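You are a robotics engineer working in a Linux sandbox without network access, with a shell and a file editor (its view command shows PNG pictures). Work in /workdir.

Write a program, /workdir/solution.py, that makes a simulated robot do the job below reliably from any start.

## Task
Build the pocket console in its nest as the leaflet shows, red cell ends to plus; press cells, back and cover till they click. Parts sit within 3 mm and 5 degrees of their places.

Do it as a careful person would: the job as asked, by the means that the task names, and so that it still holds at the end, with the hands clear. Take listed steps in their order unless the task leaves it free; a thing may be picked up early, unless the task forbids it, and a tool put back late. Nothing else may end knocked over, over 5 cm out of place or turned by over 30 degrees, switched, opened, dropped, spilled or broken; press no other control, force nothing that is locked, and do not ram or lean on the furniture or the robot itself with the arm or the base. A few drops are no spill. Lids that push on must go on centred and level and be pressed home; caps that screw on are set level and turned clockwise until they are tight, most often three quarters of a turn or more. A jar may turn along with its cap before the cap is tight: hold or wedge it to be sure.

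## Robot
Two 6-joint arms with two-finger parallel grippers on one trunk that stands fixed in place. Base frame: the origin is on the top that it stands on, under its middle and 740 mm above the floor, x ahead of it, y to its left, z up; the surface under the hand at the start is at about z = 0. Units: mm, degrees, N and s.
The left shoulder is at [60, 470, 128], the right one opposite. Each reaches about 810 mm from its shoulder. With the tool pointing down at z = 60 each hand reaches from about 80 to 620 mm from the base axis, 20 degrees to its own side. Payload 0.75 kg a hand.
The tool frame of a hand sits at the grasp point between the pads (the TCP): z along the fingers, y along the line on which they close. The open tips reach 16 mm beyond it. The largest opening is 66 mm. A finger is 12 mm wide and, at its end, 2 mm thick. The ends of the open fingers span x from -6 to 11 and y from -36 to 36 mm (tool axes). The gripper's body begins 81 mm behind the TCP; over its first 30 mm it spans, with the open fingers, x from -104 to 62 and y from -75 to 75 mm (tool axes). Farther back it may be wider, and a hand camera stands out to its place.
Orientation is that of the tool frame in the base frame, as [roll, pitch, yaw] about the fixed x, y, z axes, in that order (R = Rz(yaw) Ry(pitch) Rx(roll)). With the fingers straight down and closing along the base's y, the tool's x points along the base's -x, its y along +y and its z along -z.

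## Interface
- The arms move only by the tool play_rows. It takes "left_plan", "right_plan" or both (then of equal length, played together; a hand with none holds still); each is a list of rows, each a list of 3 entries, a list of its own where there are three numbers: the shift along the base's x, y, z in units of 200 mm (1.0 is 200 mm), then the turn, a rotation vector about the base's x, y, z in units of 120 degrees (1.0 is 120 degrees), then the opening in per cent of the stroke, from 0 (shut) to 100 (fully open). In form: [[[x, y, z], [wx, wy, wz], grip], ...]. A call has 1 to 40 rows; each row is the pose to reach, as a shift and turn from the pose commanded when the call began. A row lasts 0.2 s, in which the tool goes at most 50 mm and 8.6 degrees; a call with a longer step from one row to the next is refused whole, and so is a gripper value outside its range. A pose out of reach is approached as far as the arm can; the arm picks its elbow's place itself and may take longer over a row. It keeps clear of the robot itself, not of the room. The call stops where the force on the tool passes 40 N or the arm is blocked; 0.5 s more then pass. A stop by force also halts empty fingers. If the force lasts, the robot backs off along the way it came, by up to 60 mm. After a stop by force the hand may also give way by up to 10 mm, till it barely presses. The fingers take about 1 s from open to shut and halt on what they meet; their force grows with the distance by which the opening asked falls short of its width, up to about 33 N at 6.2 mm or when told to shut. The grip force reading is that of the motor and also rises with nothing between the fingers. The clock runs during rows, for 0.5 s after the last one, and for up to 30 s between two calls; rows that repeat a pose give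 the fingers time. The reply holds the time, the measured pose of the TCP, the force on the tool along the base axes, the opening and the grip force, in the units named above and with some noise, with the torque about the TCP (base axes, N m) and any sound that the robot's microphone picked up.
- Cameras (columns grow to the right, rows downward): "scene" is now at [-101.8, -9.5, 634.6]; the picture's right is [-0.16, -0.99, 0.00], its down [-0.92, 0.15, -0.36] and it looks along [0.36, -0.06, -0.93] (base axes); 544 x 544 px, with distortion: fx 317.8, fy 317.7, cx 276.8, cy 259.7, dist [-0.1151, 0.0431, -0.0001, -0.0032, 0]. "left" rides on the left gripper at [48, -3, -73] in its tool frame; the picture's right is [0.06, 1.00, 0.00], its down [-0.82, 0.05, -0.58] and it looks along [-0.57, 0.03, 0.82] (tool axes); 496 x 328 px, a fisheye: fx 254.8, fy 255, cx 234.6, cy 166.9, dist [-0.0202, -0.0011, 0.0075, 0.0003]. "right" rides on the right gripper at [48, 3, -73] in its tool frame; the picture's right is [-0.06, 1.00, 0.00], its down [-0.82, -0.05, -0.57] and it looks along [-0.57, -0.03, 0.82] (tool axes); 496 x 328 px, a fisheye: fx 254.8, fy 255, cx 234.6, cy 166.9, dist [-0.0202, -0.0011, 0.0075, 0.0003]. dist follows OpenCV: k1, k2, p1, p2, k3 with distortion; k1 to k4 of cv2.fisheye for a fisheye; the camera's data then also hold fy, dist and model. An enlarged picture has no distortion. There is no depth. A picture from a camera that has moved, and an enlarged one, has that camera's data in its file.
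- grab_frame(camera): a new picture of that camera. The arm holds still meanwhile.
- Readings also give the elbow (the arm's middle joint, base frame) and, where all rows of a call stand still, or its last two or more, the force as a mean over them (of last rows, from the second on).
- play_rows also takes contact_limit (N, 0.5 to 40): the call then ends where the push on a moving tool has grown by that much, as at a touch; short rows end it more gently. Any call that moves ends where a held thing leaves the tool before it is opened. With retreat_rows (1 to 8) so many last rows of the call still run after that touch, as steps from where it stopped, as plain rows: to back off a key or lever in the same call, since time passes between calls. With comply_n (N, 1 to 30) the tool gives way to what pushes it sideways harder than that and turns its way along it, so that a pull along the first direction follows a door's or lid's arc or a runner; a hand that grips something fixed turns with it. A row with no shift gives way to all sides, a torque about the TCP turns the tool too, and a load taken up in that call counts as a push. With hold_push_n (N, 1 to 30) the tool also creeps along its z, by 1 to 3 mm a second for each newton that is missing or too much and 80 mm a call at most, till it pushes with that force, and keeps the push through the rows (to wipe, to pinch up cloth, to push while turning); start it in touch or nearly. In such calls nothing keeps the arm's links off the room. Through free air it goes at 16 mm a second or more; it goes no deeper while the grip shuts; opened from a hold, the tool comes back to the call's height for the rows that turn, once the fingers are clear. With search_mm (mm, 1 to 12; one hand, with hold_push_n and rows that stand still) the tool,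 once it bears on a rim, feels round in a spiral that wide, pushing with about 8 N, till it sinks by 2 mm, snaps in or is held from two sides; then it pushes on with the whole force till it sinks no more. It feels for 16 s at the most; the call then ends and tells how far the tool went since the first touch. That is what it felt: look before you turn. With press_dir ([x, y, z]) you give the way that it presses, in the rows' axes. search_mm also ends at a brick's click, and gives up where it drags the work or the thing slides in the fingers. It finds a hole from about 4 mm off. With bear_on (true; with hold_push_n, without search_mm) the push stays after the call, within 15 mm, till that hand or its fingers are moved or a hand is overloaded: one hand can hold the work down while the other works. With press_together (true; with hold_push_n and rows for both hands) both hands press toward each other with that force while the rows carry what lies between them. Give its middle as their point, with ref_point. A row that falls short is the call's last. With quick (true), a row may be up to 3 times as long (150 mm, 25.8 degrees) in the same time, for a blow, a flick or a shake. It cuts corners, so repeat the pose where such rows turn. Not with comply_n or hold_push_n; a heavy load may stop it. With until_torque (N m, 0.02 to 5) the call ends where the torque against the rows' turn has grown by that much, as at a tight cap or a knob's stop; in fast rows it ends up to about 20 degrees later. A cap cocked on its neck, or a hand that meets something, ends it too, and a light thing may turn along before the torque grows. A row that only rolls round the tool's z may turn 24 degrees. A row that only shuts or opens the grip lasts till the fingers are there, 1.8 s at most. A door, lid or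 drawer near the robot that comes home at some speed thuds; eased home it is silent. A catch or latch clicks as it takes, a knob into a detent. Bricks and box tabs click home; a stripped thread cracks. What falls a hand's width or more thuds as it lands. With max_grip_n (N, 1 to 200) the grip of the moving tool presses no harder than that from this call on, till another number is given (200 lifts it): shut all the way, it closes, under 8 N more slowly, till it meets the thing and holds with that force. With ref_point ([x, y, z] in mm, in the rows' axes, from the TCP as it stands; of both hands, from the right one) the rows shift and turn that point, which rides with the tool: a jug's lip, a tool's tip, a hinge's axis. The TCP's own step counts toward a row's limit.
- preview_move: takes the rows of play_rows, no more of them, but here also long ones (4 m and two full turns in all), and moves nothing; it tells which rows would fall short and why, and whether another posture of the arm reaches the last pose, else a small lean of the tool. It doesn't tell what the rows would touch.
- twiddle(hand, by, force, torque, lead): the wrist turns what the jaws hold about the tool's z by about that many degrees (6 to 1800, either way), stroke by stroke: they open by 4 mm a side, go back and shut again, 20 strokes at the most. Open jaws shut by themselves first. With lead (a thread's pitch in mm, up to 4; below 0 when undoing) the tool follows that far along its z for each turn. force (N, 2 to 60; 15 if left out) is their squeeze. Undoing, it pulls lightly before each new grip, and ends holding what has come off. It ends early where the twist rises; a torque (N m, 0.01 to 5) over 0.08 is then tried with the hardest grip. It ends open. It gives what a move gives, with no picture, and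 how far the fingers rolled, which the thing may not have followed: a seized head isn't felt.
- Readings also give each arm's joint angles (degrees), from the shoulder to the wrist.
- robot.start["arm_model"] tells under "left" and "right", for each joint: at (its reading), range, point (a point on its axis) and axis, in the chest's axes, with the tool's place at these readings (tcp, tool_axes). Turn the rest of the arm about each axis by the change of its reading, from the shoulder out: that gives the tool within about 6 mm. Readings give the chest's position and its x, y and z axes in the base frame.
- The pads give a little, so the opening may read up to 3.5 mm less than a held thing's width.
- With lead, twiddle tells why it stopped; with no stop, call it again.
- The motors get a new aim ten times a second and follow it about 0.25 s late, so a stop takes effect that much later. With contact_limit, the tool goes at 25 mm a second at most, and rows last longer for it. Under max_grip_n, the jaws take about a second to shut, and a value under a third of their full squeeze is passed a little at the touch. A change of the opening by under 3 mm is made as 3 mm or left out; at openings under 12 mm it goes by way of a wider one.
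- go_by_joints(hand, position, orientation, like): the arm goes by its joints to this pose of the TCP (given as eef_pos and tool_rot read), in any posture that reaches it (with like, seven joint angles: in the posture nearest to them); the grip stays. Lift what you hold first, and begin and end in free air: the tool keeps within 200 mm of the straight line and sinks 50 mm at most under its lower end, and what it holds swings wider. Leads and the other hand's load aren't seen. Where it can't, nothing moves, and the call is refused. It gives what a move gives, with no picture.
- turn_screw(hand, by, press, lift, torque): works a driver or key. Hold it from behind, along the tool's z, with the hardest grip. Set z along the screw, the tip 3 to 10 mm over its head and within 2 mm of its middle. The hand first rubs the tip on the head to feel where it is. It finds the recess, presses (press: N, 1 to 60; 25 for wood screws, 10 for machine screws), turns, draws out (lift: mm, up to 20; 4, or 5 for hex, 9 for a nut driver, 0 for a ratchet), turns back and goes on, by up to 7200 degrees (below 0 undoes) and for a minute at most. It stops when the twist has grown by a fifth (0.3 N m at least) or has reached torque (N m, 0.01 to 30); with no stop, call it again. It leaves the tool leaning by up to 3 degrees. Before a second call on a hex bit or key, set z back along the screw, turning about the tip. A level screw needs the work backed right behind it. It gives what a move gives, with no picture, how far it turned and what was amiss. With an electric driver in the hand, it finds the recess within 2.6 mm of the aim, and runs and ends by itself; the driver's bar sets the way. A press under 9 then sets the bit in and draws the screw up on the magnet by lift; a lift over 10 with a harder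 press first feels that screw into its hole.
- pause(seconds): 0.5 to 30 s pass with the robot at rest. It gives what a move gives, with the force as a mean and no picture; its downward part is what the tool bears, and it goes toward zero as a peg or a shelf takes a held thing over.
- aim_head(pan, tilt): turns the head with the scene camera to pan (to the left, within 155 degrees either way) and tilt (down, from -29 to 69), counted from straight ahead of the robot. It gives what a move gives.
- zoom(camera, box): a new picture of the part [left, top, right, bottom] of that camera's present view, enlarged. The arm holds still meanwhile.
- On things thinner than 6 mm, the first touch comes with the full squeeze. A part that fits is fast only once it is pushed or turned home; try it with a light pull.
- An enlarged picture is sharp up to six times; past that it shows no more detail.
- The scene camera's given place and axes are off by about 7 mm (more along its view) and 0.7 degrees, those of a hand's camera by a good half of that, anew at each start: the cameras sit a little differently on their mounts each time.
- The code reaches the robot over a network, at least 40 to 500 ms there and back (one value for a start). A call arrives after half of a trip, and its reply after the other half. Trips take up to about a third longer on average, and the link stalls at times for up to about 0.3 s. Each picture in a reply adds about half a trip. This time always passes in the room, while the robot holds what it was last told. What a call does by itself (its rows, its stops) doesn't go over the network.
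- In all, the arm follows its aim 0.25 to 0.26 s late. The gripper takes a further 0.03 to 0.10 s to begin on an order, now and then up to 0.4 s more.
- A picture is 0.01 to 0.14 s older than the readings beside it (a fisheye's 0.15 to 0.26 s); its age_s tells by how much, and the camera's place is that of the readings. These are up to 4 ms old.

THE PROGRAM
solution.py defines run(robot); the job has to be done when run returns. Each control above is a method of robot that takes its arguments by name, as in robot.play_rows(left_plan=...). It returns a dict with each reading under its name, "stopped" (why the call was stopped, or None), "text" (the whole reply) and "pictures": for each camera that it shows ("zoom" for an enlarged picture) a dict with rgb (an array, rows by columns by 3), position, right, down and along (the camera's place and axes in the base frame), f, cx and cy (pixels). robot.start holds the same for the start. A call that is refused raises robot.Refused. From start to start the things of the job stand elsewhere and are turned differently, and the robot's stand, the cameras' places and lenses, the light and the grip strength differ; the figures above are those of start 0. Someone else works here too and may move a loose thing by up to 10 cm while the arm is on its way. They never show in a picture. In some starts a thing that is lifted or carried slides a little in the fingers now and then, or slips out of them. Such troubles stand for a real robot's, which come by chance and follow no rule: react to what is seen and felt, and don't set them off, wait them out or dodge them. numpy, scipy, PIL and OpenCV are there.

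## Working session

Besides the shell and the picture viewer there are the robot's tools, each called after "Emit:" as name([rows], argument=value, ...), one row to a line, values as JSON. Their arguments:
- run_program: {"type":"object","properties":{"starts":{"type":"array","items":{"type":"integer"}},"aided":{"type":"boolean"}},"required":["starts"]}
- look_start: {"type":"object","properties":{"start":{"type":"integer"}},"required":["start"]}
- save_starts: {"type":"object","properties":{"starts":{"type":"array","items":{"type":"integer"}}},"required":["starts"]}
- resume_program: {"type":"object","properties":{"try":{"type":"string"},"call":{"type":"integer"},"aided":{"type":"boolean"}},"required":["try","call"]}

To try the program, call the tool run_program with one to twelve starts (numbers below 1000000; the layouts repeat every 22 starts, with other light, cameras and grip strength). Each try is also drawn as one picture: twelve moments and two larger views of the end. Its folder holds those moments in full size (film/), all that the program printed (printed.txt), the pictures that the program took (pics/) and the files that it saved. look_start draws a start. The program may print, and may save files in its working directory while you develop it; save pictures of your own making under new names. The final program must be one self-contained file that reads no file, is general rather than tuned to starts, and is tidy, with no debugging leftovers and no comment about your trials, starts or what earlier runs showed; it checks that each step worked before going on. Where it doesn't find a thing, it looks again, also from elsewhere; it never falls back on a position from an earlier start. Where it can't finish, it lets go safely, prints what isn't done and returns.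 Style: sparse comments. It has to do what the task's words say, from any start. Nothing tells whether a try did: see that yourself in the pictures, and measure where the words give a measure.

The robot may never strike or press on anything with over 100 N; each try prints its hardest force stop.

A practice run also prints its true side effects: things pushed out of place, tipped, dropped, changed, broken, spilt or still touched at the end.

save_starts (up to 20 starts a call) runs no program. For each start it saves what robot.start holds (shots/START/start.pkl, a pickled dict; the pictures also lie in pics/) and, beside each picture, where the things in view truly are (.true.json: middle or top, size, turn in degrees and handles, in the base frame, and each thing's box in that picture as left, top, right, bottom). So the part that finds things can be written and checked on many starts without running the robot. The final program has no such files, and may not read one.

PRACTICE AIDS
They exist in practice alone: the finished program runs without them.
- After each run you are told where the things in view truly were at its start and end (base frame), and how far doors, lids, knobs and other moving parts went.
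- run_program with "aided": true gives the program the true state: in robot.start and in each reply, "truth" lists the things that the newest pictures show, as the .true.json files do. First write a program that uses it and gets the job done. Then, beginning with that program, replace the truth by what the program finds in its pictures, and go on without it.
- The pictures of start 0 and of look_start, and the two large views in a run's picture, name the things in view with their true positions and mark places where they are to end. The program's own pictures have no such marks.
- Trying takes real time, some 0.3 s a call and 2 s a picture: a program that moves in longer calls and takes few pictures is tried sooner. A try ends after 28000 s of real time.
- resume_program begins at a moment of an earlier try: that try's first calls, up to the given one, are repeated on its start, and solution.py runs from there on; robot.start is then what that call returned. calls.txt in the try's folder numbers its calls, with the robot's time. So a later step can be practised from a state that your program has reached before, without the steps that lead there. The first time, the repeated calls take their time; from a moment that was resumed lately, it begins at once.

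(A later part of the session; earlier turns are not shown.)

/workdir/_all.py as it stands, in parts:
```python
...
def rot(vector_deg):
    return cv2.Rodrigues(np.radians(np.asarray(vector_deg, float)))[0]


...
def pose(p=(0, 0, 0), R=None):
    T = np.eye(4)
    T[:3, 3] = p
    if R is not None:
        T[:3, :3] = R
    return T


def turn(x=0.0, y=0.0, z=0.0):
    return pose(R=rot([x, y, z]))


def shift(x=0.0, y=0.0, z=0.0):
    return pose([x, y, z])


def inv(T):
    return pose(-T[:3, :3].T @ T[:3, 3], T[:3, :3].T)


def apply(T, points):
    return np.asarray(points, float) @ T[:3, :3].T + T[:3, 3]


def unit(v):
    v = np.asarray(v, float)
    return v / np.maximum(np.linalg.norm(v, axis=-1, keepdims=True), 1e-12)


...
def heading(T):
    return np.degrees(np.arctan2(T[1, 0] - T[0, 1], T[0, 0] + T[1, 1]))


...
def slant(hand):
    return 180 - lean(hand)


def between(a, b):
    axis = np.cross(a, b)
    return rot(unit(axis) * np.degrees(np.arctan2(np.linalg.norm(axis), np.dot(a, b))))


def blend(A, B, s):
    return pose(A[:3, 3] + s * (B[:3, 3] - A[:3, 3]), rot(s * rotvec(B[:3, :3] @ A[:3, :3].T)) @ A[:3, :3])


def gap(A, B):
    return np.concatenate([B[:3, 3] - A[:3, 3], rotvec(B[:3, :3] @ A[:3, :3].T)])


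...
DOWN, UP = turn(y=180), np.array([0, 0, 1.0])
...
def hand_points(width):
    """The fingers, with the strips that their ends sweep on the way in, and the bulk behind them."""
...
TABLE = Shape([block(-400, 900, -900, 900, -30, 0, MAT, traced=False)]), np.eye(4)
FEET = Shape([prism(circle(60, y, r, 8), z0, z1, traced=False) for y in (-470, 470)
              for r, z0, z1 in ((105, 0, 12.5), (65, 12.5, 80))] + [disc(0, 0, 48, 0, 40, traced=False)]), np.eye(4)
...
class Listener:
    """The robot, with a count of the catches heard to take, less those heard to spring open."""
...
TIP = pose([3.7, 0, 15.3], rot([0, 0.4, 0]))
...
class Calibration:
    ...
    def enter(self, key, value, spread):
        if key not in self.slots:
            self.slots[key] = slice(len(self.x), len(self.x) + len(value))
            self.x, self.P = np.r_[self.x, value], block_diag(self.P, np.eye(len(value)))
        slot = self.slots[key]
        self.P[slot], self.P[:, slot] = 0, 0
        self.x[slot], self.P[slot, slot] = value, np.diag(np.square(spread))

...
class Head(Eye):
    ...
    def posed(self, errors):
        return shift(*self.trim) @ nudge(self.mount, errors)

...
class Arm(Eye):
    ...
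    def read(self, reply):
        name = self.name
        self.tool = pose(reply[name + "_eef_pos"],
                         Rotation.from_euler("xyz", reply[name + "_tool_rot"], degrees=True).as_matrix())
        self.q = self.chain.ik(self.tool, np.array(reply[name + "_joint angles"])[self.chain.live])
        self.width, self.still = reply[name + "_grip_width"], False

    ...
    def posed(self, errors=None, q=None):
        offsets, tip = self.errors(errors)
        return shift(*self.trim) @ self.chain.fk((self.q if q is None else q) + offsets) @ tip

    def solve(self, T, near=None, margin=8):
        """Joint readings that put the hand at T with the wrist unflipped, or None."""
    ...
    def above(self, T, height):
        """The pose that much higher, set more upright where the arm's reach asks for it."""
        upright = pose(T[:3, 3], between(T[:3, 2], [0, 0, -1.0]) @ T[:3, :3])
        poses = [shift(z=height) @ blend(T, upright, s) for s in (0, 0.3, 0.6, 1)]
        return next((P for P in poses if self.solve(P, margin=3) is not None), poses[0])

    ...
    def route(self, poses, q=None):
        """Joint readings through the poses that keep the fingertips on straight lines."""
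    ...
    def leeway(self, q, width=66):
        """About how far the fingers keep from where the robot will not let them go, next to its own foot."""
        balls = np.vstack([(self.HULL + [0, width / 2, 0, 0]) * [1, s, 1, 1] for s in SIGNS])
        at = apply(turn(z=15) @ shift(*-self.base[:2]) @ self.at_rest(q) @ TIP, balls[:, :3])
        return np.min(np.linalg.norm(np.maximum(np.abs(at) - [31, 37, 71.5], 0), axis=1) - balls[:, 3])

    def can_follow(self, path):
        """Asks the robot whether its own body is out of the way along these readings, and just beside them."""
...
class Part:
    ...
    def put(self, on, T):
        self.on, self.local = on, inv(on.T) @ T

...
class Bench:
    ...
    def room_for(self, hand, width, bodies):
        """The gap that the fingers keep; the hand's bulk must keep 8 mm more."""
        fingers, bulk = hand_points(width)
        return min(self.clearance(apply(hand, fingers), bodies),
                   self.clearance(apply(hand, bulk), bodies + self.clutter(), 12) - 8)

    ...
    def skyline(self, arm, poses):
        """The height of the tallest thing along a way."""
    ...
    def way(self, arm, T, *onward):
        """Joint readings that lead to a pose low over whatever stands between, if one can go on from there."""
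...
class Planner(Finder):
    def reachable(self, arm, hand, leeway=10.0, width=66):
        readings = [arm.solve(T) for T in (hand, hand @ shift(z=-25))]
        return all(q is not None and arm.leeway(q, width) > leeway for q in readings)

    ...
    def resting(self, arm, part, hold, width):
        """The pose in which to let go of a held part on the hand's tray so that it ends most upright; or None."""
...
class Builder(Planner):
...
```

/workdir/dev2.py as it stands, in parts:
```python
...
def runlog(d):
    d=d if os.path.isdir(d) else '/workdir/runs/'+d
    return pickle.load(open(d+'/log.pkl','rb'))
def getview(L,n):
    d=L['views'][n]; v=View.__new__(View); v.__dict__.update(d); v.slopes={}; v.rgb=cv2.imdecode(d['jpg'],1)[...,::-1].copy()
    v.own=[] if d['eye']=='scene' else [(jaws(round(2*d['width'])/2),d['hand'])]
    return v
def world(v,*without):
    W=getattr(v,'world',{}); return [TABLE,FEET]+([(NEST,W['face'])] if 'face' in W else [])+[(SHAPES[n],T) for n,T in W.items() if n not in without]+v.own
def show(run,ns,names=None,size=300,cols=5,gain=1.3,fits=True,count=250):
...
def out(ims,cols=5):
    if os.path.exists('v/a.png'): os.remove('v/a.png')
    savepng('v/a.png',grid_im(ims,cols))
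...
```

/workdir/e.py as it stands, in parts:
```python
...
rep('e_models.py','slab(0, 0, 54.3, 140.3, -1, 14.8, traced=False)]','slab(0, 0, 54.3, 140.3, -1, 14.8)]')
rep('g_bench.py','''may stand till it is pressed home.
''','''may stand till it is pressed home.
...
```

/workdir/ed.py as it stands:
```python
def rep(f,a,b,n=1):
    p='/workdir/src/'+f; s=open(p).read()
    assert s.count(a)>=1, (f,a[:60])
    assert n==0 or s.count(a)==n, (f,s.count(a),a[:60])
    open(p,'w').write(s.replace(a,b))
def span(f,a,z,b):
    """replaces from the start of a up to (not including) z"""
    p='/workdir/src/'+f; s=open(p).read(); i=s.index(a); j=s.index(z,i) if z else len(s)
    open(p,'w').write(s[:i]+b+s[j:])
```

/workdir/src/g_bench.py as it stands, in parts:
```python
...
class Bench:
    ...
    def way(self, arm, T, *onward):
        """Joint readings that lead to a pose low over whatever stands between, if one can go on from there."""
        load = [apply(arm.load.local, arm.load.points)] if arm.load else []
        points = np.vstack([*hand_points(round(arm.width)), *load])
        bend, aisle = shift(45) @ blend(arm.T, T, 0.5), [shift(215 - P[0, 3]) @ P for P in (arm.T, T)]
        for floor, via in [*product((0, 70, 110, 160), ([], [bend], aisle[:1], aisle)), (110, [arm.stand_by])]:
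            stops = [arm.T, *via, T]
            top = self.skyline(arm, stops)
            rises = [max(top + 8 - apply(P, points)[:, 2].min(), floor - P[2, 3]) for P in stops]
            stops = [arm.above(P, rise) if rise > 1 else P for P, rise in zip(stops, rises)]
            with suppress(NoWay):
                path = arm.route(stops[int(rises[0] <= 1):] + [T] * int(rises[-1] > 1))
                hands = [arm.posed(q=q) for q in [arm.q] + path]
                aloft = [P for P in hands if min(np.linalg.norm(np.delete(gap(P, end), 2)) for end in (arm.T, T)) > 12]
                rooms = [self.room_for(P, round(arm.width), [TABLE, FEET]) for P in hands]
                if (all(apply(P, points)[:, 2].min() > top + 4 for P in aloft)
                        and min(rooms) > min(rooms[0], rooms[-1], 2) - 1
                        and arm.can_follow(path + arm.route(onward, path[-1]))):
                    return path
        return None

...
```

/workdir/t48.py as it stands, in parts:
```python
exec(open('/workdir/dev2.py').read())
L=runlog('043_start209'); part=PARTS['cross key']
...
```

```bash
cd /workdir; cat > rebuild.py <<'E'
exec(open('/workdir/dev2.py').read())
def rebuild(run,n,t=None,layout=0,load=None,name='right'):
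    """A Builder in the state of view n of a logged try (robot always says yes)."""
    L=runlog(run); v=getview(L,n); st=start(layout)
    class R:
        start=st
        class Refused(Exception): pass
        def aim_head(s,**k): return {}
        def grab_frame(s,**k): return st
        def preview_move(s,**k): return {'text':''}
    b=Builder(Listener(R()))
    for f in (b.face,b.keys,b.boards):
        T=v.world[f.name]; b.calibration.enter(f,[*T[:3,3],np.degrees(np.arctan2(T[1,0],T[0,0]))],[1]*4); b.fixtures.append(f)
    P={p.name:p for p in b.parts}
    for k,T in v.world.items():
        if k in P: P[k].put(b.keys,T); P[k].known=True
    arm=getattr(b,name); Rd=[l for l in L['log'] if l['kind']=='read' and l['arm']==name and l['T'] is not None]
    from scipy.optimize import least_squares
    near=sorted([l for l in Rd if l['t']<=v.t],key=lambda l:v.t-l['t'])[:4]; sl=b.calibration.slots[arm]
    b.calibration.x[sl]=least_squares(lambda x:np.r_[np.concatenate([gap(arm.posed(x,l['q']),l['T']) for l in near]),.03*x],np.zeros(12)).x
    l=near[0]; arm.q,arm.width,arm.command=l['q'],l['w'],l['cmd']
    if load: arm.load=P[load]; P[load].put(arm,v.world[load]); arm.span=l['w']+1
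    if t: l=min(Rd,key=lambda l:abs(l['t']-t)); arm.q=l['q']
    return L,b,arm,P
E
cat > t49.py <<'E'
exec(open('/workdir/rebuild.py').read())
L,b,arm,P=rebuild('050_start213',65,load='speaker'); part=arm.load
print(arm.q,arm.T[:3,3],slant(arm.T),heading(arm.T@DOWN))
rest=b.resting(arm,part,part.local,18); T=shift(z=16)@rest@inv(part.local); print(T[:3,3],slant(T),arm.solve(T),arm.solve(rest@inv(part.local)))
print(b.way(arm,T) is not None)
load=[apply(arm.load.local,arm.load.points)]; points=np.vstack([*hand_points(round(arm.width)),*load])
bend,aisle=shift(45)@blend(arm.T,T,0.5),[shift(215-Q[0,3])@Q for Q in (arm.T,T)]
for floor,via in [*product((0,70,110,160),([],[bend],aisle[:1],aisle)),(110,[arm.stand_by])]:
    stops=[arm.T,*via,T]; top=b.skyline(arm,stops)
    rises=[max(top+8-apply(Q,points)[:,2].min(),floor-Q[2,3]) for Q in stops]
    stops=[arm.above(Q,rise) if rise>1 else Q for Q,rise in zip(stops,rises)]
    try:
        path=arm.route(stops[int(rises[0]<=1):]+[T]*int(rises[-1]>1))
        hands=[arm.posed(q=q) for q in [arm.q]+path]
        aloft=[Q for Q in hands if min(np.linalg.norm(np.delete(gap(Q,end),2)) for end in (arm.T,T))>12]
        rooms=[b.room_for(Q,round(arm.width),[TABLE,FEET]) for Q in hands]
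        print(floor,len(via),round(top),np.round(rises),min(apply(Q,points)[:,2].min() for Q in aloft)-top,np.round([min(rooms),rooms[0],rooms[-1]],1))
    except NoWay as e: print(floor,len(via),top,np.round(rises),e)
E
OMP_NUM_THREADS=1 python t49.py; grep -c ORACLE runs/050_start213/say.txt; python - <<'E'
import pickle,numpy as np
np.set_printoptions(precision=1,suppress=True)
L=pickle.load(open('/workdir/runs/050_start213/log.pkl','rb'))
for l in L['log']:
    if l['kind']=='read' and l['arm']=='right' and 205<l['t']<262: print(l['t'],l['T'][:3,3],l['q'])
E
```

```text
[111.97  20.41 110.48 -22.04  82.57 -22.34] [  29.14 -190.22   24.47] 37.81846981715307 142.66202977343343
[ 124.09 -206.56   32.03] 49.999999999999915 [110.73   9.2  134.06 -51.69  69.11 144.21] [110.73  12.14 134.52 -52.72  66.91 147.  ]
False
0 0 19 [10.  4.] 6.0724951204299416 [-14.1   2.6   4. ]
0 1 19 [10.  8.  4.] 6.964220445395895 [-11.8   2.6   4. ]
0 1 30 [21. 21. 15.] 4.968762804585808 [-10.6   2.6   4. ]
0 2 30 [21. 21. 15. 15.] 4.350399093853518 [-10.6   2.6   4. ]
70 0 19 [46. 38.] 41.10313341313996 [-14.    2.6   4. ]
70 1 19 [46. 42. 38.] 41.22120683208428 [-11.8   2.6   4. ]
70 1 30 [46. 46. 38.] 29.524088060973256 [-10.6   2.6   4. ]
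70 2 30 [46. 46. 38. 38.] 29.20722921336194 [-10.6   2.6   4. ]
110 0 19 [86. 78.] 81.14868606282943 [-13.6   2.6   4. ]
110 1 19 [86. 82. 78.] 81.23607837505438 [-11.7   2.6   4. ]
110 1 30 [86. 86. 78.] 69.71735606363332 [-10.6   2.6   4. ]
110 2 30 [86. 86. 78. 78.] 70.02932812505544 [-10.6   2.6   4. ]
160 0 19 [136. 128.] 131.20518525927466 [-13.6   2.6   4. ]
160 1 19 [136. 132. 128.] 131.25544702969515 [-11.7   2.6   4. ]
160 1 30 [136. 136. 128.] 119.90812262225889 [-10.6   2.6   4. ]
160 2 30 [136. 136. 128. 128.] 120.60125089206393 [-10.6   2.6   4. ]
110 1 30 [ 86. -60.  78.] 75.39008360974478 [-5.5  2.6  4. ]
0
210.1 [  18.6 -181.6   24. ] [113.1  22.  107.8 -21.7  83.6 -21.5]
210.9 [  18.6 -181.6   23.9] [113.1  22.  107.8 -21.7  83.6 -21.5]
212.6 [  23.  -185.2   15.2] [112.5  22.4 109.3 -21.7  81.8 -21.5]
213.5 [  26.2 -186.3   12.6] [112.2  22.4 109.9 -22.   81.  -21.5]
214.5 [  27.1 -188.4   10.7] [112.1  22.3 110.5 -21.9  80.5 -21.4]
215.5 [  27.9 -189.1    8.3] [112.1  22.3 111.  -22.1  79.8 -21.3]
216.5 [  28.5 -189.4    6.9] [112.   22.3 111.4 -22.2  79.3 -21.3]
217.5 [  29.5 -190.8    5.3] [112.   22.3 111.8 -22.3  78.9 -21.2]
218.5 [  29.9 -190.5    4.7] [111.9  22.4 111.8 -22.3  78.7 -21.1]
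219.5 [  29.9 -190.5    4.7] [111.9  22.4 111.8 -22.3  78.7 -21.1]
221.2 [  29.8 -190.8    4.7] [111.9  22.4 111.8 -22.3  78.8 -21.2]
222.0 [  29.8 -190.8    4.7] [111.9  22.4 111.8 -22.3  78.8 -21.2]
223.2 [  29.5 -190.7    6.7] [112.   22.4 111.4 -22.2  79.5 -21.2]
224.2 [  29.4 -190.7    9.2] [112.   22.4 111.1 -22.2  80.3 -21.4]
225.2 [  29.2 -190.4    9.3] [112.   22.4 111.  -22.2  80.4 -21.5]
226.7 [  29.2 -190.3   24.3] [112.   20.4 110.5 -22.1  82.5 -22.4]
227.5 [  29.1 -190.2   24.5] [112.   20.4 110.5 -22.   82.6 -22.3]
231.7 [  29.1 -190.2   25.6] [112.   20.3 110.5 -22.1  82.7 -22.3]
233.4 [  29.1 -190.2   49. ] [112.   17.5 109.3 -21.9  86.4 -23.8]
234.2 [  28.9 -190.    48.9] [112.   17.4 109.3 -21.9  86.3 -23.8]
237.9 [  28.7 -189.6   49.2] [112.   17.4 109.3 -21.8  86.3 -23.8]
239.6 [  28.6 -189.6   72.9] [111.9  14.7 107.8 -21.8  90.  -25.2]
240.3 [  28.4 -189.7   72.9] [111.9  14.7 107.9 -21.7  90.  -25.2]
244.1 [  28.2 -189.5   73.1] [112.   14.7 107.8 -21.7  90.  -25.2]
245.8 [  27.9 -189.8   97. ] [112.   12.4 105.9 -21.6  94.  -26.7]
246.5 [  27.7 -189.9   97.1] [112.   12.4 105.9 -21.6  94.1 -26.6]
250.3 [  27.4 -189.6   97.4] [111.9  12.4 105.8 -21.5  94.1 -26.7]
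251.1 [  27.4 -189.5   97.5] [111.9  12.4 105.8 -21.5  94.1 -26.7]
254.6 [  27.4 -189.5   97.7] [111.9  12.3 105.8 -21.5  94.  -26.7]
255.4 [  27.2 -189.5   97.7] [111.9  12.3 105.8 -21.5  94.  -26.7]
259.1 [  27.1 -189.2   98. ] [111.9  12.3 105.7 -21.4  94.1 -26.7]
259.9 [  27.1 -189.1   98.1] [111.9  12.3 105.6 -21.4  94.1 -26.7]
```

```bash
cd /workdir; cat > t50.py <<'E'
exec(open('/workdir/rebuild.py').read())
L,b,arm,P=rebuild('050_start213',65,load='speaker'); part=arm.load
rest=b.resting(arm,part,part.local,18); T0=shift(z=16)@rest@inv(part.local); q0=arm.q
arm.can_follow=lambda path: min(arm.leeway(q,arm.width) for q in path)>-3
def upright(T): return pose(T[:3,3],between(T[:3,2],-UP)@T[:3,:3])
def ok(floor,via,T):
    load=[apply(arm.load.local,arm.load.points)]; points=np.vstack([*hand_points(round(arm.width)),*load])
    stops=[arm.T,*via,T]; top=b.skyline(arm,stops)
    rises=[max(top+8-apply(Q,points)[:,2].min(),floor-Q[2,3]) for Q in stops]
    stops=[arm.above(Q,rise) if rise>1 else Q for Q,rise in zip(stops,rises)]
    try: path=arm.route(stops[int(rises[0]<=1):]+[T]*int(rises[-1]>1))
    except NoWay: return False
    hands=[arm.posed(q=q) for q in [arm.q]+path]
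    aloft=[Q for Q in hands if min(np.linalg.norm(np.delete(gap(Q,end),2)) for end in (arm.T,T))>12]
    rooms=[b.room_for(Q,round(arm.width),[TABLE,FEET]) for Q in hands]
    return all(apply(Q,points)[:,2].min()>top+4 for Q in aloft) and min(rooms)>min(rooms[0],rooms[-1],2)-1 and arm.can_follow(path)
rng=np.random.default_rng(int(sys.argv[1]))
def sample(xs,ys):
    while True:
        R=rot(unit(np.r_[rng.normal(size=2),0])*rng.uniform(0,50))@(turn(z=rng.uniform(0,360))@DOWN)[:3,:3]
        H=pose([rng.uniform(*xs),rng.uniform(*ys),8],R)
        if b.reachable(arm,H,-2,20) and b.room_for(H,20,[TABLE,FEET])>0 and arm.solve(shift(z=20)@H) is not None and b.room_for(shift(z=20)@H,20,[TABLE,FEET])>0: return shift(z=20)@H
t0=time.time(); n=0; pairs=[(q0,T0)]
while time.time()-t0<240:
    if pairs: arm.q,T=pairs.pop()
    else:
        A=sample((0,110),(-380,-130)); T=sample((70,210),(-340,-190)) if rng.random()<.7 else shift(z=25)@sample((150,190),(-80,30)); arm.q=arm.solve(A)
    n+=1
    if b.way(arm,T) is not None: continue
    ends=(arm.T,T); away=[shift(*60*unit(Q[:2,3]))@Q for Q in ends]; up=[upright(Q) for Q in ends]; both=[upright(Q) for Q in away]
    res={k:any(ok(f,v,T) for f in (70,)) for k,v in (('away1',away[:1]),('away',away),('up',up),('both',both),('awayup',[away[0],both[0],both[1],away[1]]))}
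    r=np.random.default_rng(0)
    k=next((k for k in range(40) if ok(r.uniform(50,130),[shift(*r.uniform(-70,70,2))@blend(Q,upright(Q),r.random()) for Q in ends],T)),None)
    print(n,arm.T[:3,3].round(),round(slant(arm.T)),T[:3,3].round(),round(slant(T)),[k for k in res if res[k]],k,flush=True)
print(n)
E
OMP_NUM_THREADS=1 python t50.py 1 > o1.txt & OMP_NUM_THREADS=1 python t50.py 2 > o2.txt; wait; cat o1.txt o2.txt
```

```text
1 [  29. -190.   24.] 38 [ 124. -207.   32.] 50 ['away1', 'away', 'up', 'both', 'awayup'] 0
608 [  38. -136.   28.] 8 [ 157. -204.   28.] 31 ['away1', 'away', 'both', 'awayup'] 0
784 [  72. -224.   28.] 41 [ 197. -334.   28.] 26 [] None
1305 [   0. -228.   28.] 45 [  85. -224.   28.] 18 ['away1', 'away', 'up', 'both', 'awayup'] 0
1551
1 [  29. -190.   24.] 38 [ 124. -207.   32.] 50 ['away1', 'away', 'up', 'both', 'awayup'] 0
511 [  45. -187.   28.] 37 [182.  18.  53.] 21 ['away'] None
1612
```

```bash
cd /workdir; cat > e1.tmp <<'E'
from ed import *
rep('g_bench.py','''        for floor, via in [*product((0, 70, 110, 160), ([], [bend], aisle[:1], aisle)), (110, [arm.stand_by])]:
''','''        off_post = [shift(*60 * unit(P[:2, 3])) @ P for P in (arm.T, T)]
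        vias = [], [bend], aisle[:1], aisle, off_post
        for floor, via in [*product((0, 70, 110, 160), vias), (110, [arm.stand_by])]:
''')
E
python e1.tmp; grep -B14 -A12 "EXTRA {} " runs/050_start220/say.txt | cut -c1-170;  grep -B10 -A6 "EXTRA {} " runs/050_start210/say.txt | cut -c1-150
```

```text
 364+3  #93     creep <186.2 11.7 31.5 l179> [3] -> None [-0.35 -0.6   2.04] [ 0.4 -0.1  0. ]
 362+6  #93    let_go right face [5] -> None
 341+27 #93   seat right <9.0 42.0 16.8 l0> [18] -> None
 372    #94    obs right face 0.75 255 [-0.12  0.21 -0.03 -0.35  0.14  0.27] [ 0.14 -0.08 -0.07]
 376    #96    obs right face 0.74 252 [-0.08 -0.06  0.11  0.01 -0.43 -0.03] [ 0.11  0.01 -0.16]
 376    #97    SITS teal key [0.4 1. ] [-0.2 -0.3  1.  -2.9 -0.8  0. ] 0.78 
 315+61 #97  attempt teal key [39] -> True
     WALL 498 cpu 57
 315+61 #97 fit_in teal key [39] -> None
 376+0  #97    choose_grasp right orange key [0] -> (grip12.6/9.6 <0.0 0.0 8.2 l180> 21)
 397    #98    obs right key tray 0.77 218 [ 0.08  0.13 -0.47 -0.    0.01 -0.01] [ 0.01 -0.08  0.19]
 398+0  #99    align <66.9 -237.8 13.1 l173> [0] -> None [ -2.03  -0.57 -13.16] [ 0.3  0.2 -0. ]
 398+2  #99    creep <67.6 -237.7 19.1 l173> [2] -> None [ 0.17 -0.09 -1.25] [-0.6  0.4 -0.3]
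 400+5  #99    guide <66.9 -237.8 13.1 l173> [5] -> -0.35 [ 0.08 -0.9   0.35] [ 0.3  0.2 -0.4]
     EXTRA {} stopped in row 1 (right hand): the force on the tool passed its limit at 40 N (the readings are from after the stop); the commanded pose is now the measured
 376+31 #99   pick right orange key [11] -> !! the right arm was stopped: stopped in row 1 (right hand): the force on the tool passed its limit at 40 N (the readings are 
 376+31 #99  attempt orange key [11] -> !! the right arm was stopped: stopped in row 1 (right hand): the force on the tool passed its limit at 40 N (the readings are from
 407+4  #99  recover [3] -> None
 415    #100   obs scene face 0.76 265 [ 0.1  -0.03  0.05  0.04  0.07  0.12] [-0.04  0.01 -0.05]
 415    #101   obs scene key tray 0.74 379 [ 0.05 -0.24 -0.35  0.01 -0.02  0.04] [-0.02  0.12  0.09]
 415    #102   obs scene board tray 0.94 255 [-0.06  0.16  0.17 -0.08 -0.09 -0.02] [ 0.03 -0.04 -0.04]
 410+4  #102 look_round [1] -> None
 421    #103   obs right key tray 0.79 212 [ 0.    0.06  0.28 -0.11 -0.17  0.06] [ 0.   -0.11 -0.07]
 425    #105   obs right key tray 0.76 275 [ 0.11 -0.23 -0.16 -0.15 -0.09 -0.05] [-0.06  0.04  0.06]
 435    #107   obs right key tray 0.89 379 [-0.25  0.51 -0.36  0.   -0.06 -0.11] [ 0.12 -0.29  0.32]
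 415+20 #108   study orange key [  66.52 -237.98   10.41] [7] -> True
 415+20 #108  locate orange key [7] -> None
     push [-0.17 -0.09  0.02  0.11 -0.1   0.2 ] z 49.4 f [ 0.8  7.6 11.9] 0
     push [ 0.   -0.09 -0.1   0.    0.   -0.1 ] z 49.3 f [ 1.1 11.6 14.5] 0
     push [-0.13 -0.14 -0.35 -0.18 -0.22 -0.01] z 48.96 f [ 3.2  0.1 23.3] 0
     push [-0.1 -0.   0.  -0.  -0.  -0. ] z 48.96 f [ 1.4 20.2 21.8] 0
     push [-0.28 -0.92 -0.42 -0.1  -0.01 -0.1 ] z 48.53 f [ 3.3  9.5 28.7] 0
     push [-0.09  0.01 -0.2   0.    0.   -0.1 ] z 48.33 f [ 4.1 10.9 32.8] 0
     HEARD play_rows snap 1
     EXTRA {'heard': 'snap'} None
     TEXT heard: snap
     push [-0.82 -0.08 -1.57  0.09  0.11  0.  ] z 46.76 f [ 5.2  3.9 39.5] 1
     EXTRA {} stopped in row 1 (left hand): the force on the tool passed its limit at 40 N (the readings are from after the stop); the commanded pose 
1598+41 #250  press left near cell [27] -> None
1502+142#250 attempt near cell [84] -> !! the left arm fell short
1643+5  #250 recover [3] -> None
1652    #251   obs scene face 0.79 159 [-0.12 -1.17  0.04  0.21  0.24  0.59] [ 0.07  0.38 -0.05]
1652    #252   obs scene key tray 0.74 398 [ 0.06  0.21 -0.25  0.16  0.12  0.05] [0.02 0.09 0.05]
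1652    #253   obs scene board tray 0.82 342 [-0.12  1.15  0.09 -0.57 -0.21 -0.27] [ 0.16 -0.61 -0.11]
```

```bash
cd /workdir; cat > t51.py <<'E'
exec(open('/workdir/dev2.py').read())
L=runlog('050_start220')
for l in L['log']:
    if l['kind']=='read' and l['arm']=='right' and 397<l['t']<412: print(l['t'],l['T'][:3,3],l['q'].round(1),l['f'],l['w'],l['ff'])
L2=runlog('050_start210')
for l in L2['log']:
    if l['kind']=='read' and l['arm']=='left' and 1632<l['t']<1648: print(l['t'],l['T'][:3,3],(l['cmd']@TIP)[:3,3],l['q'].round(1),l['f'],l['w'],l['ff'])
out(show(L,[99,104,106],size=400)+show(L2,[248,250],size=400),3)
E
python t51.py; grep -B32 "EXTRA {} " runs/050_start210/say.txt | head -24| cut -c1-150;  grep -A22 "EXTRA {} " runs/050_start210/say.txt | tail -14| cut -c1-150
```

```text
398.3 [  68.9  -237.28   26.26] [ 81.9  -8.4 138.8   8.3  54.4  -7. ] [2.7, 4.5, 1.0] 20.9 0.1
399.3 [  67.3  -238.2    22.39] [ 82.2  -8.4 139.7   8.5  52.8  -7. ] [1.2, 3.7, 6.5] 20.9 0.1
400.3 [  67.44 -237.62   20.3 ] [ 82.3  -8.2 140.    8.5  52.   -7.2] [-0.7, 2.0, 7.4] 20.9 0.0
401.3 [  66.19 -237.89   18.08] [ 82.5  -7.7 140.1   8.7  51.8  -7.2] [0.6, -2.7, 4.6] 20.9 0.1
402.3 [  67.53 -237.96   16.06] [ 82.2  -7.2 140.1   8.6  51.5  -7.5] [-1.1, -4.5, 4.2] 20.9 0.0
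403.3 [  66.8  -238.25   13.84] [ 82.3  -6.6 140.    8.7  51.4  -7.4] [0.1, -10.7, 2.1] 20.9 0.0
404.4 [  66.8  -237.25   12.54] [ 82.4  -6.2 139.9   8.7  51.1  -7.4] [-2.1, -9.6, 2.1] 20.9 0.0
405.4 [  66.79 -236.95   12.74] [ 82.4  -6.2 139.9   8.7  51.1  -7.4] [-0.2, -4.7, 0.0] 20.9 0.0
406.6 [  66.46 -235.65   13.17] [ 82.4  -6.3 139.8   8.8  50.9  -6.9] [-0.3, 0.1, 0.4] 11.0 25.1
407.9 [  66.48 -235.76   13.07] [ 82.5  -6.3 139.8   8.8  50.9  -7.2] [0.5, 0.2, 1.5] 17.1 0.1
409.4 [  69.63 -233.99   44.15] [ 81.7 -11.2 137.3   8.2  57.4  -7. ] [0.9, 3.4, -3.5] 17.1 0.1
410.2 [  69.94 -233.87   44.26] [ 81.6 -11.3 137.3   8.2  57.4  -7.2] [0.3, 6.3, -2.0] 17.1 0.1
1633.4 [151.52 -30.94  48.53] [135.06 -38.69  18.9 ] [80.6 41.6 57.9 -1.8 85.7 85.1] [3.3, 9.5, 28.7] 12.0 0.1
1634.8 [151.43 -30.94  48.33] [132.61 -37.7   12.35] [80.6 41.6 57.9 -1.8 85.6 85. ] [4.1, 10.9, 32.8] 11.8 0.1
1636.3 [150.61 -31.01  46.76] [130.16 -36.62   5.83] [80.7 41.8 57.9 -1.7 85.6 85.1] [5.2, 3.9, 39.5] 11.8 0.1
1637.1 [151.06 -30.38  47.27] [127.7  -35.45  -0.66] [80.7 41.7 58.  -1.9 85.7 85.1] [-0.2, 1.5, 3.6] 12.8 0.0
1638.8 [151.4  -33.85  75.2 ] [148.07 -44.75  87.23] [80.7 40.4 54.8 -1.8 88.9 85.1] [3.8, -22.8, 1.5] 13.5 0.0
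1643.2 [149.38 -35.58  86.76] [147.74 -44.68  87.35] [80.5 45.2 44.3  0.3 98.  -5.8] [1.1, -12.7, 4.6] 65.8 0.1
1644.7 [149.48 -35.38  86.56] [145.85 -48.   101.04] [80.5 45.2 44.4  0.3 97.9 -5.8] [1.0, -11.4, 3.4] 65.8 0.1
1646.9 [150.09 -36.64 111.89] [146.17 -48.85 122.16] [ 80.5  46.7  36.8   0.2 104.4  -5.8] [-3.2, 19.7, -5.5] 65.8 0.0
1502+34 #239  pick left near cell [20] -> None
     in hand #240 True [0.94, 0.94] [ 0.04 -0.1  -0.05 -0.01  0.2  -0.23] at [-0.24  0.02 -2.01] hold z -1.93 w 9.3
1546    #241   obs left face 0.8 201 [-0.22  0.35  0.18  0.32 -0.07 -0.03] [ 0.19 -0.12 -0.22]
     in hand #243 True [0.91, 0.79] [-0.01  0.05 -0.07  0.01 -0.    0.22] at [-0.25  0.06 -2.07] hold z -1.93 w 9.3
1550+0  #243   align <151.8 -27.0 38.6 l179> [0] -> None [ -0.54  -0.78 -13.96] [-0.2 -0.  -0.2]
1550+2  #243   creep <151.8 -27.0 50.1 l179> [2] -> None [ 0.14 -0.05 -0.13] [-0.5 -0.1 -0.2]
1554    #244   obs left face 0.8 200 [ 0.11  0.11  0.56 -0.27  0.3  -0.02] [ 0.05 -0.19 -0.6 ]
     in hand #246 True [0.88, 0.76] [-0.06 -0.11  0.09 -0.03 -0.25 -0.78] at [-0.31 -0.04 -1.99] hold z -1.93 w 9.3
1554+0  #246   align <151.7 -27.0 38.6 l179> [0] -> None [  0.11  -0.07 -11.21] [-0.3  0.2 -1. ]
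1554+0  #246   creep <151.7 -27.0 49.1 l179> [0] -> None [ 0.11 -0.07 -0.71] [-0.3  0.2 -1. ]
1554+21 #246   guide <151.7 -27.0 38.6 l179> [15] -> 1.11 [-0.06  1.09 -1.11] [ 0.7  0.2 -1. ]
     push [ 0.44 -0.32  0.08 -0.09 -0.1  -0.09] z 39.77 f [ 2.1 -8.3  5. ] 0
1578+8  #246    creep <152.3 -28.6 46.9 l178> [6] -> None [ 0.06 -0.36  1.5 ] [-0.5 -0.  -0. ]
1576+11 #246   let_go left board [8] -> None
1536+51 #246  seat left <-13.0 0.0 7.3 l0> [30] -> None
1591    #247   obs left face 0.8 139 [-0.64 -0.79 -0.57  0.06 -0.01  0.62] [ 0.44  0.35 -0.06]
     DRIFT [ 0.14 -0.26  0.28 -0.19 -0.11  0.04] 2
1598    #249   obs left face 0.83 122 [ 0.25  0.18 -0.13 -0.15  0.37  0.47] [0.08 0.1  0.03]
1598    #250   SITS near cell [1.6 3.4] [ 1.2 -1.1  3.4  8.7  0.   0.3] 0.73 
1604+13 #250   creep <152.5 -29.3 51.4 l172> [10] -> None [0.17 0.29 0.56] [-0.1 -0.1  0.1]
1617+8  #250   guide <152.5 -29.3 43.4 l172> [6] -> 6.08 [ 0.17  0.14 -6.08] [ 0.2 -0.1  0.1]
     push [-0.1  -0.22 -0.12 -0.1  -0.01 -0.  ] z 49.39 f [  3.5 -10.5  12.7] 0
     push [-0.17 -0.09  0.02  0.11 -0.1   0.2 ] z 49.4 f [ 0.8  7.6 11.9] 0
     push [ 0.   -0.09 -0.1   0.    0.   -0.1 ] z 49.3 f [ 1.1 11.6 14.5] 0
1665    #256   obs left face 0.83 124 [-0.32  0.63  0.32 -0.14  0.29  0.17] [ 0.05 -0.19  0.  ]
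1665    #257   SITS near cell [1.2 0.2] [ 0.8 -0.9  0.2  0.4  0.   0. ] 0.85 C
1652+13 #257 attempt near cell [4] -> True
     WALL 2686 cpu 162
1502+164#257fit_in near cell [92] -> None
1665+0  #257   choose_grasp left back [0] -> (grip57.8/10 <0.0 0.0 8.0 l180> 66)
1672    #258   obs left board tray 0.87 248 [-0.18  0.17  0.38 -0.16  0.2  -0.12] [ 0.04 -0.09 -0.06]
1675+0  #259   align <225.9 203.5 11.9 l180> [0] -> None [  0.86  -0.91 -13.01] [-0.1 -0.   0.1]
1675+5  #259   creep <225.9 203.4 17.9 l180> [4] -> None [-0.37  0.34 -0.05] [-0.1 -0.1  0.1]
1680+5  #259   guide <225.9 203.5 11.9 l180> [4] -> 0.15 [-0.21  0.38 -0.15] [-0.   0.1  0.1]
     in hand #260 True [0.94, 0.95] [ 0.5  -0.18  0.03  0.43 -0.27 -0.04] at [ 0.76 -0.19 -0.01] hold z -0.05 w 57.3
1688+5  #260   guide <226.1 203.1 17.1 l180> [3] -> -1.91 [-1.58  2.19 -1.91] [-0.6 -0.4 -0.1]
1665+29 #260  pick left back [17] -> None
     in hand #261 True [0.96, 0.96] [ 0.09  0.08 -0.05 -0.18  0.26 -0.02] at [ 0.85 -0.11 -0.06] hold z -0.05 w 57.3
```

View /workdir/v/a.png

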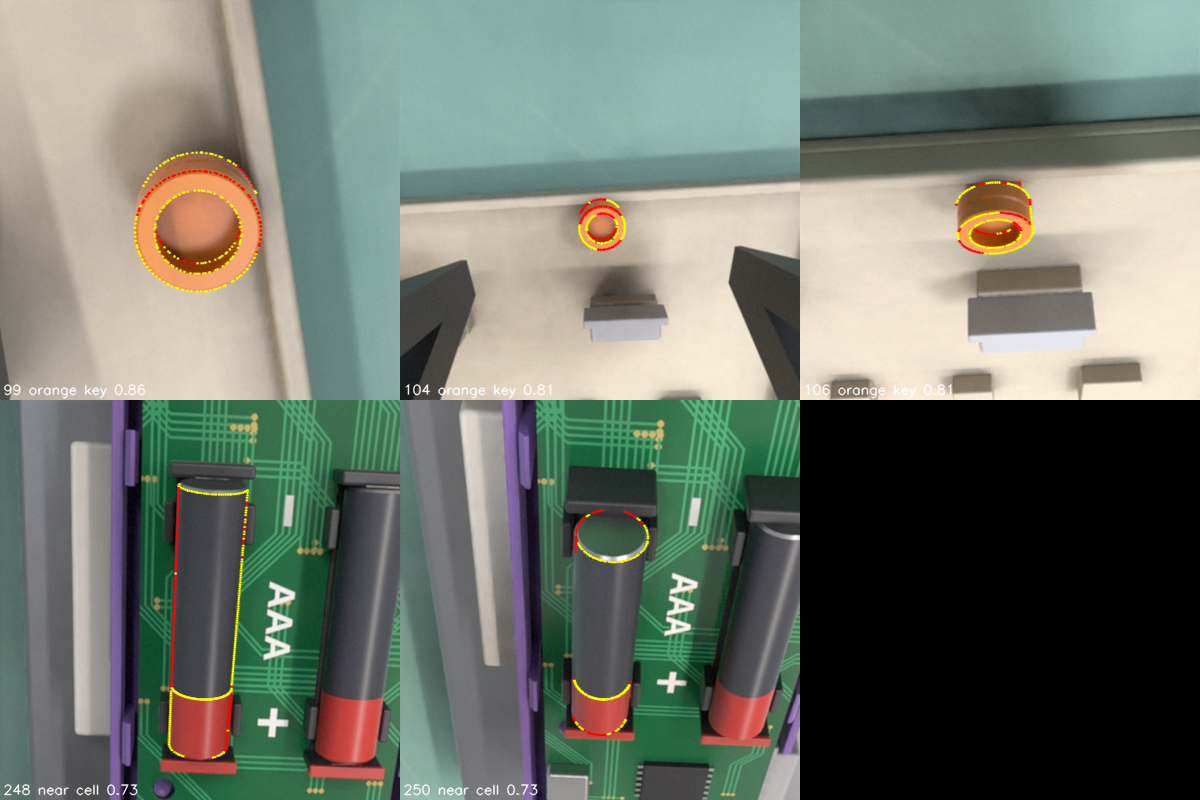

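```bash
cd /workdir && ls && wc -l src/*.py && cat build.sh && diff -r snap/f6 src
```

```text
_all.py
an1.py
an2.py
an3.py
an4.py
an5.py
an6.py
an7.py
an8.py
an_map.py
ba.py
bench.pkl
bn.py
board.pkl
bres0.pkl
bres1.pkl
build.sh
c184.pkl
carries.pkl
cross_views.pkl
dev.py
dev2.py
e.py
e1.tmp
ed.py
exp
face.pkl
face3.pkl
ff.pkl
fing.pkl
hb.py
k187.pkl
keys.pkl
kin.pkl
kin1.py
kin2.py
kin3.py
kp.pkl
lg.sh
loose.pkl
m.py
m_board.py
m_board2.py
m_face.py
m_face2.py
m_face3.py
m_fing.py
m_fing2.py
m_fing3.py
m_keys.py
m_keys2.py
m_keys3.py
m_loose.py
m_loose2.py
m_old.py
mkbench.py
mock.py
mock0.txt
mock5.txt
mock8.txt
mockrun
mont.py
o0.txt
o1.txt
o2.txt
o3.txt
pics
rebuild.py
runs
selfcol.pkl
selfcol2.pkl
shots
sits.py
sm.sh
snap
snaps.py
solution.py
src
start0
t.py
t1.py
t10.py
t11.py
t12.py
t13.py
t14.py
t15.py
t16.py
t17.py
t18.py
t19.py
t2.py
t20.py
t21.py
t22.py
t23.py
t24.py
t25.py
t26.py
t27.py
t28.py
t29.py
t3.py
t30.py
t31.py
t32.py
t33.py
t34.py
t35.py
t36.py
t37.py
t38.py
t39.py
t4.py
t40.py
t41.py
t42.py
t43.py
t44.py
t45.py
t46.py
t47.py
t48.py
t49.py
t5.py
t50.py
t51.py
t6.py
t7.py
t8.py
t9.py
tc1.py
tc2.py
tc3.py
track.py
tune_cross.py
v
    91 src/a_geom.py
    40 src/b_kin.py
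    51 src/c_cam.py
   316 src/d_shape.py
    81 src/d_tint.py
   183 src/e_models.py
   104 src/e_pose.py
   447 src/f_arm.py
   310 src/g_bench.py
   117 src/h_parts.py
   148 src/i_plan.py
   336 src/j_job.py
  2224 total
#!/bin/sh
cat src/*.py exp/log.py exp/$1.py > ${2:-solution.py}
diff -r snap/f6/g_bench.py src/g_bench.py
186c186,188
<         for floor, via in [*product((0, 70, 110, 160), ([], [bend], aisle[:1], aisle)), (110, [arm.stand_by])]:
---
>         off_post = [shift(*60 * unit(P[:2, 3])) @ P for P in (arm.T, T)]
>         vias = [], [bend], aisle[:1], aisle, off_post
>         for floor, via in [*product((0, 70, 110, 160), vias), (110, [arm.stand_by])]:
```

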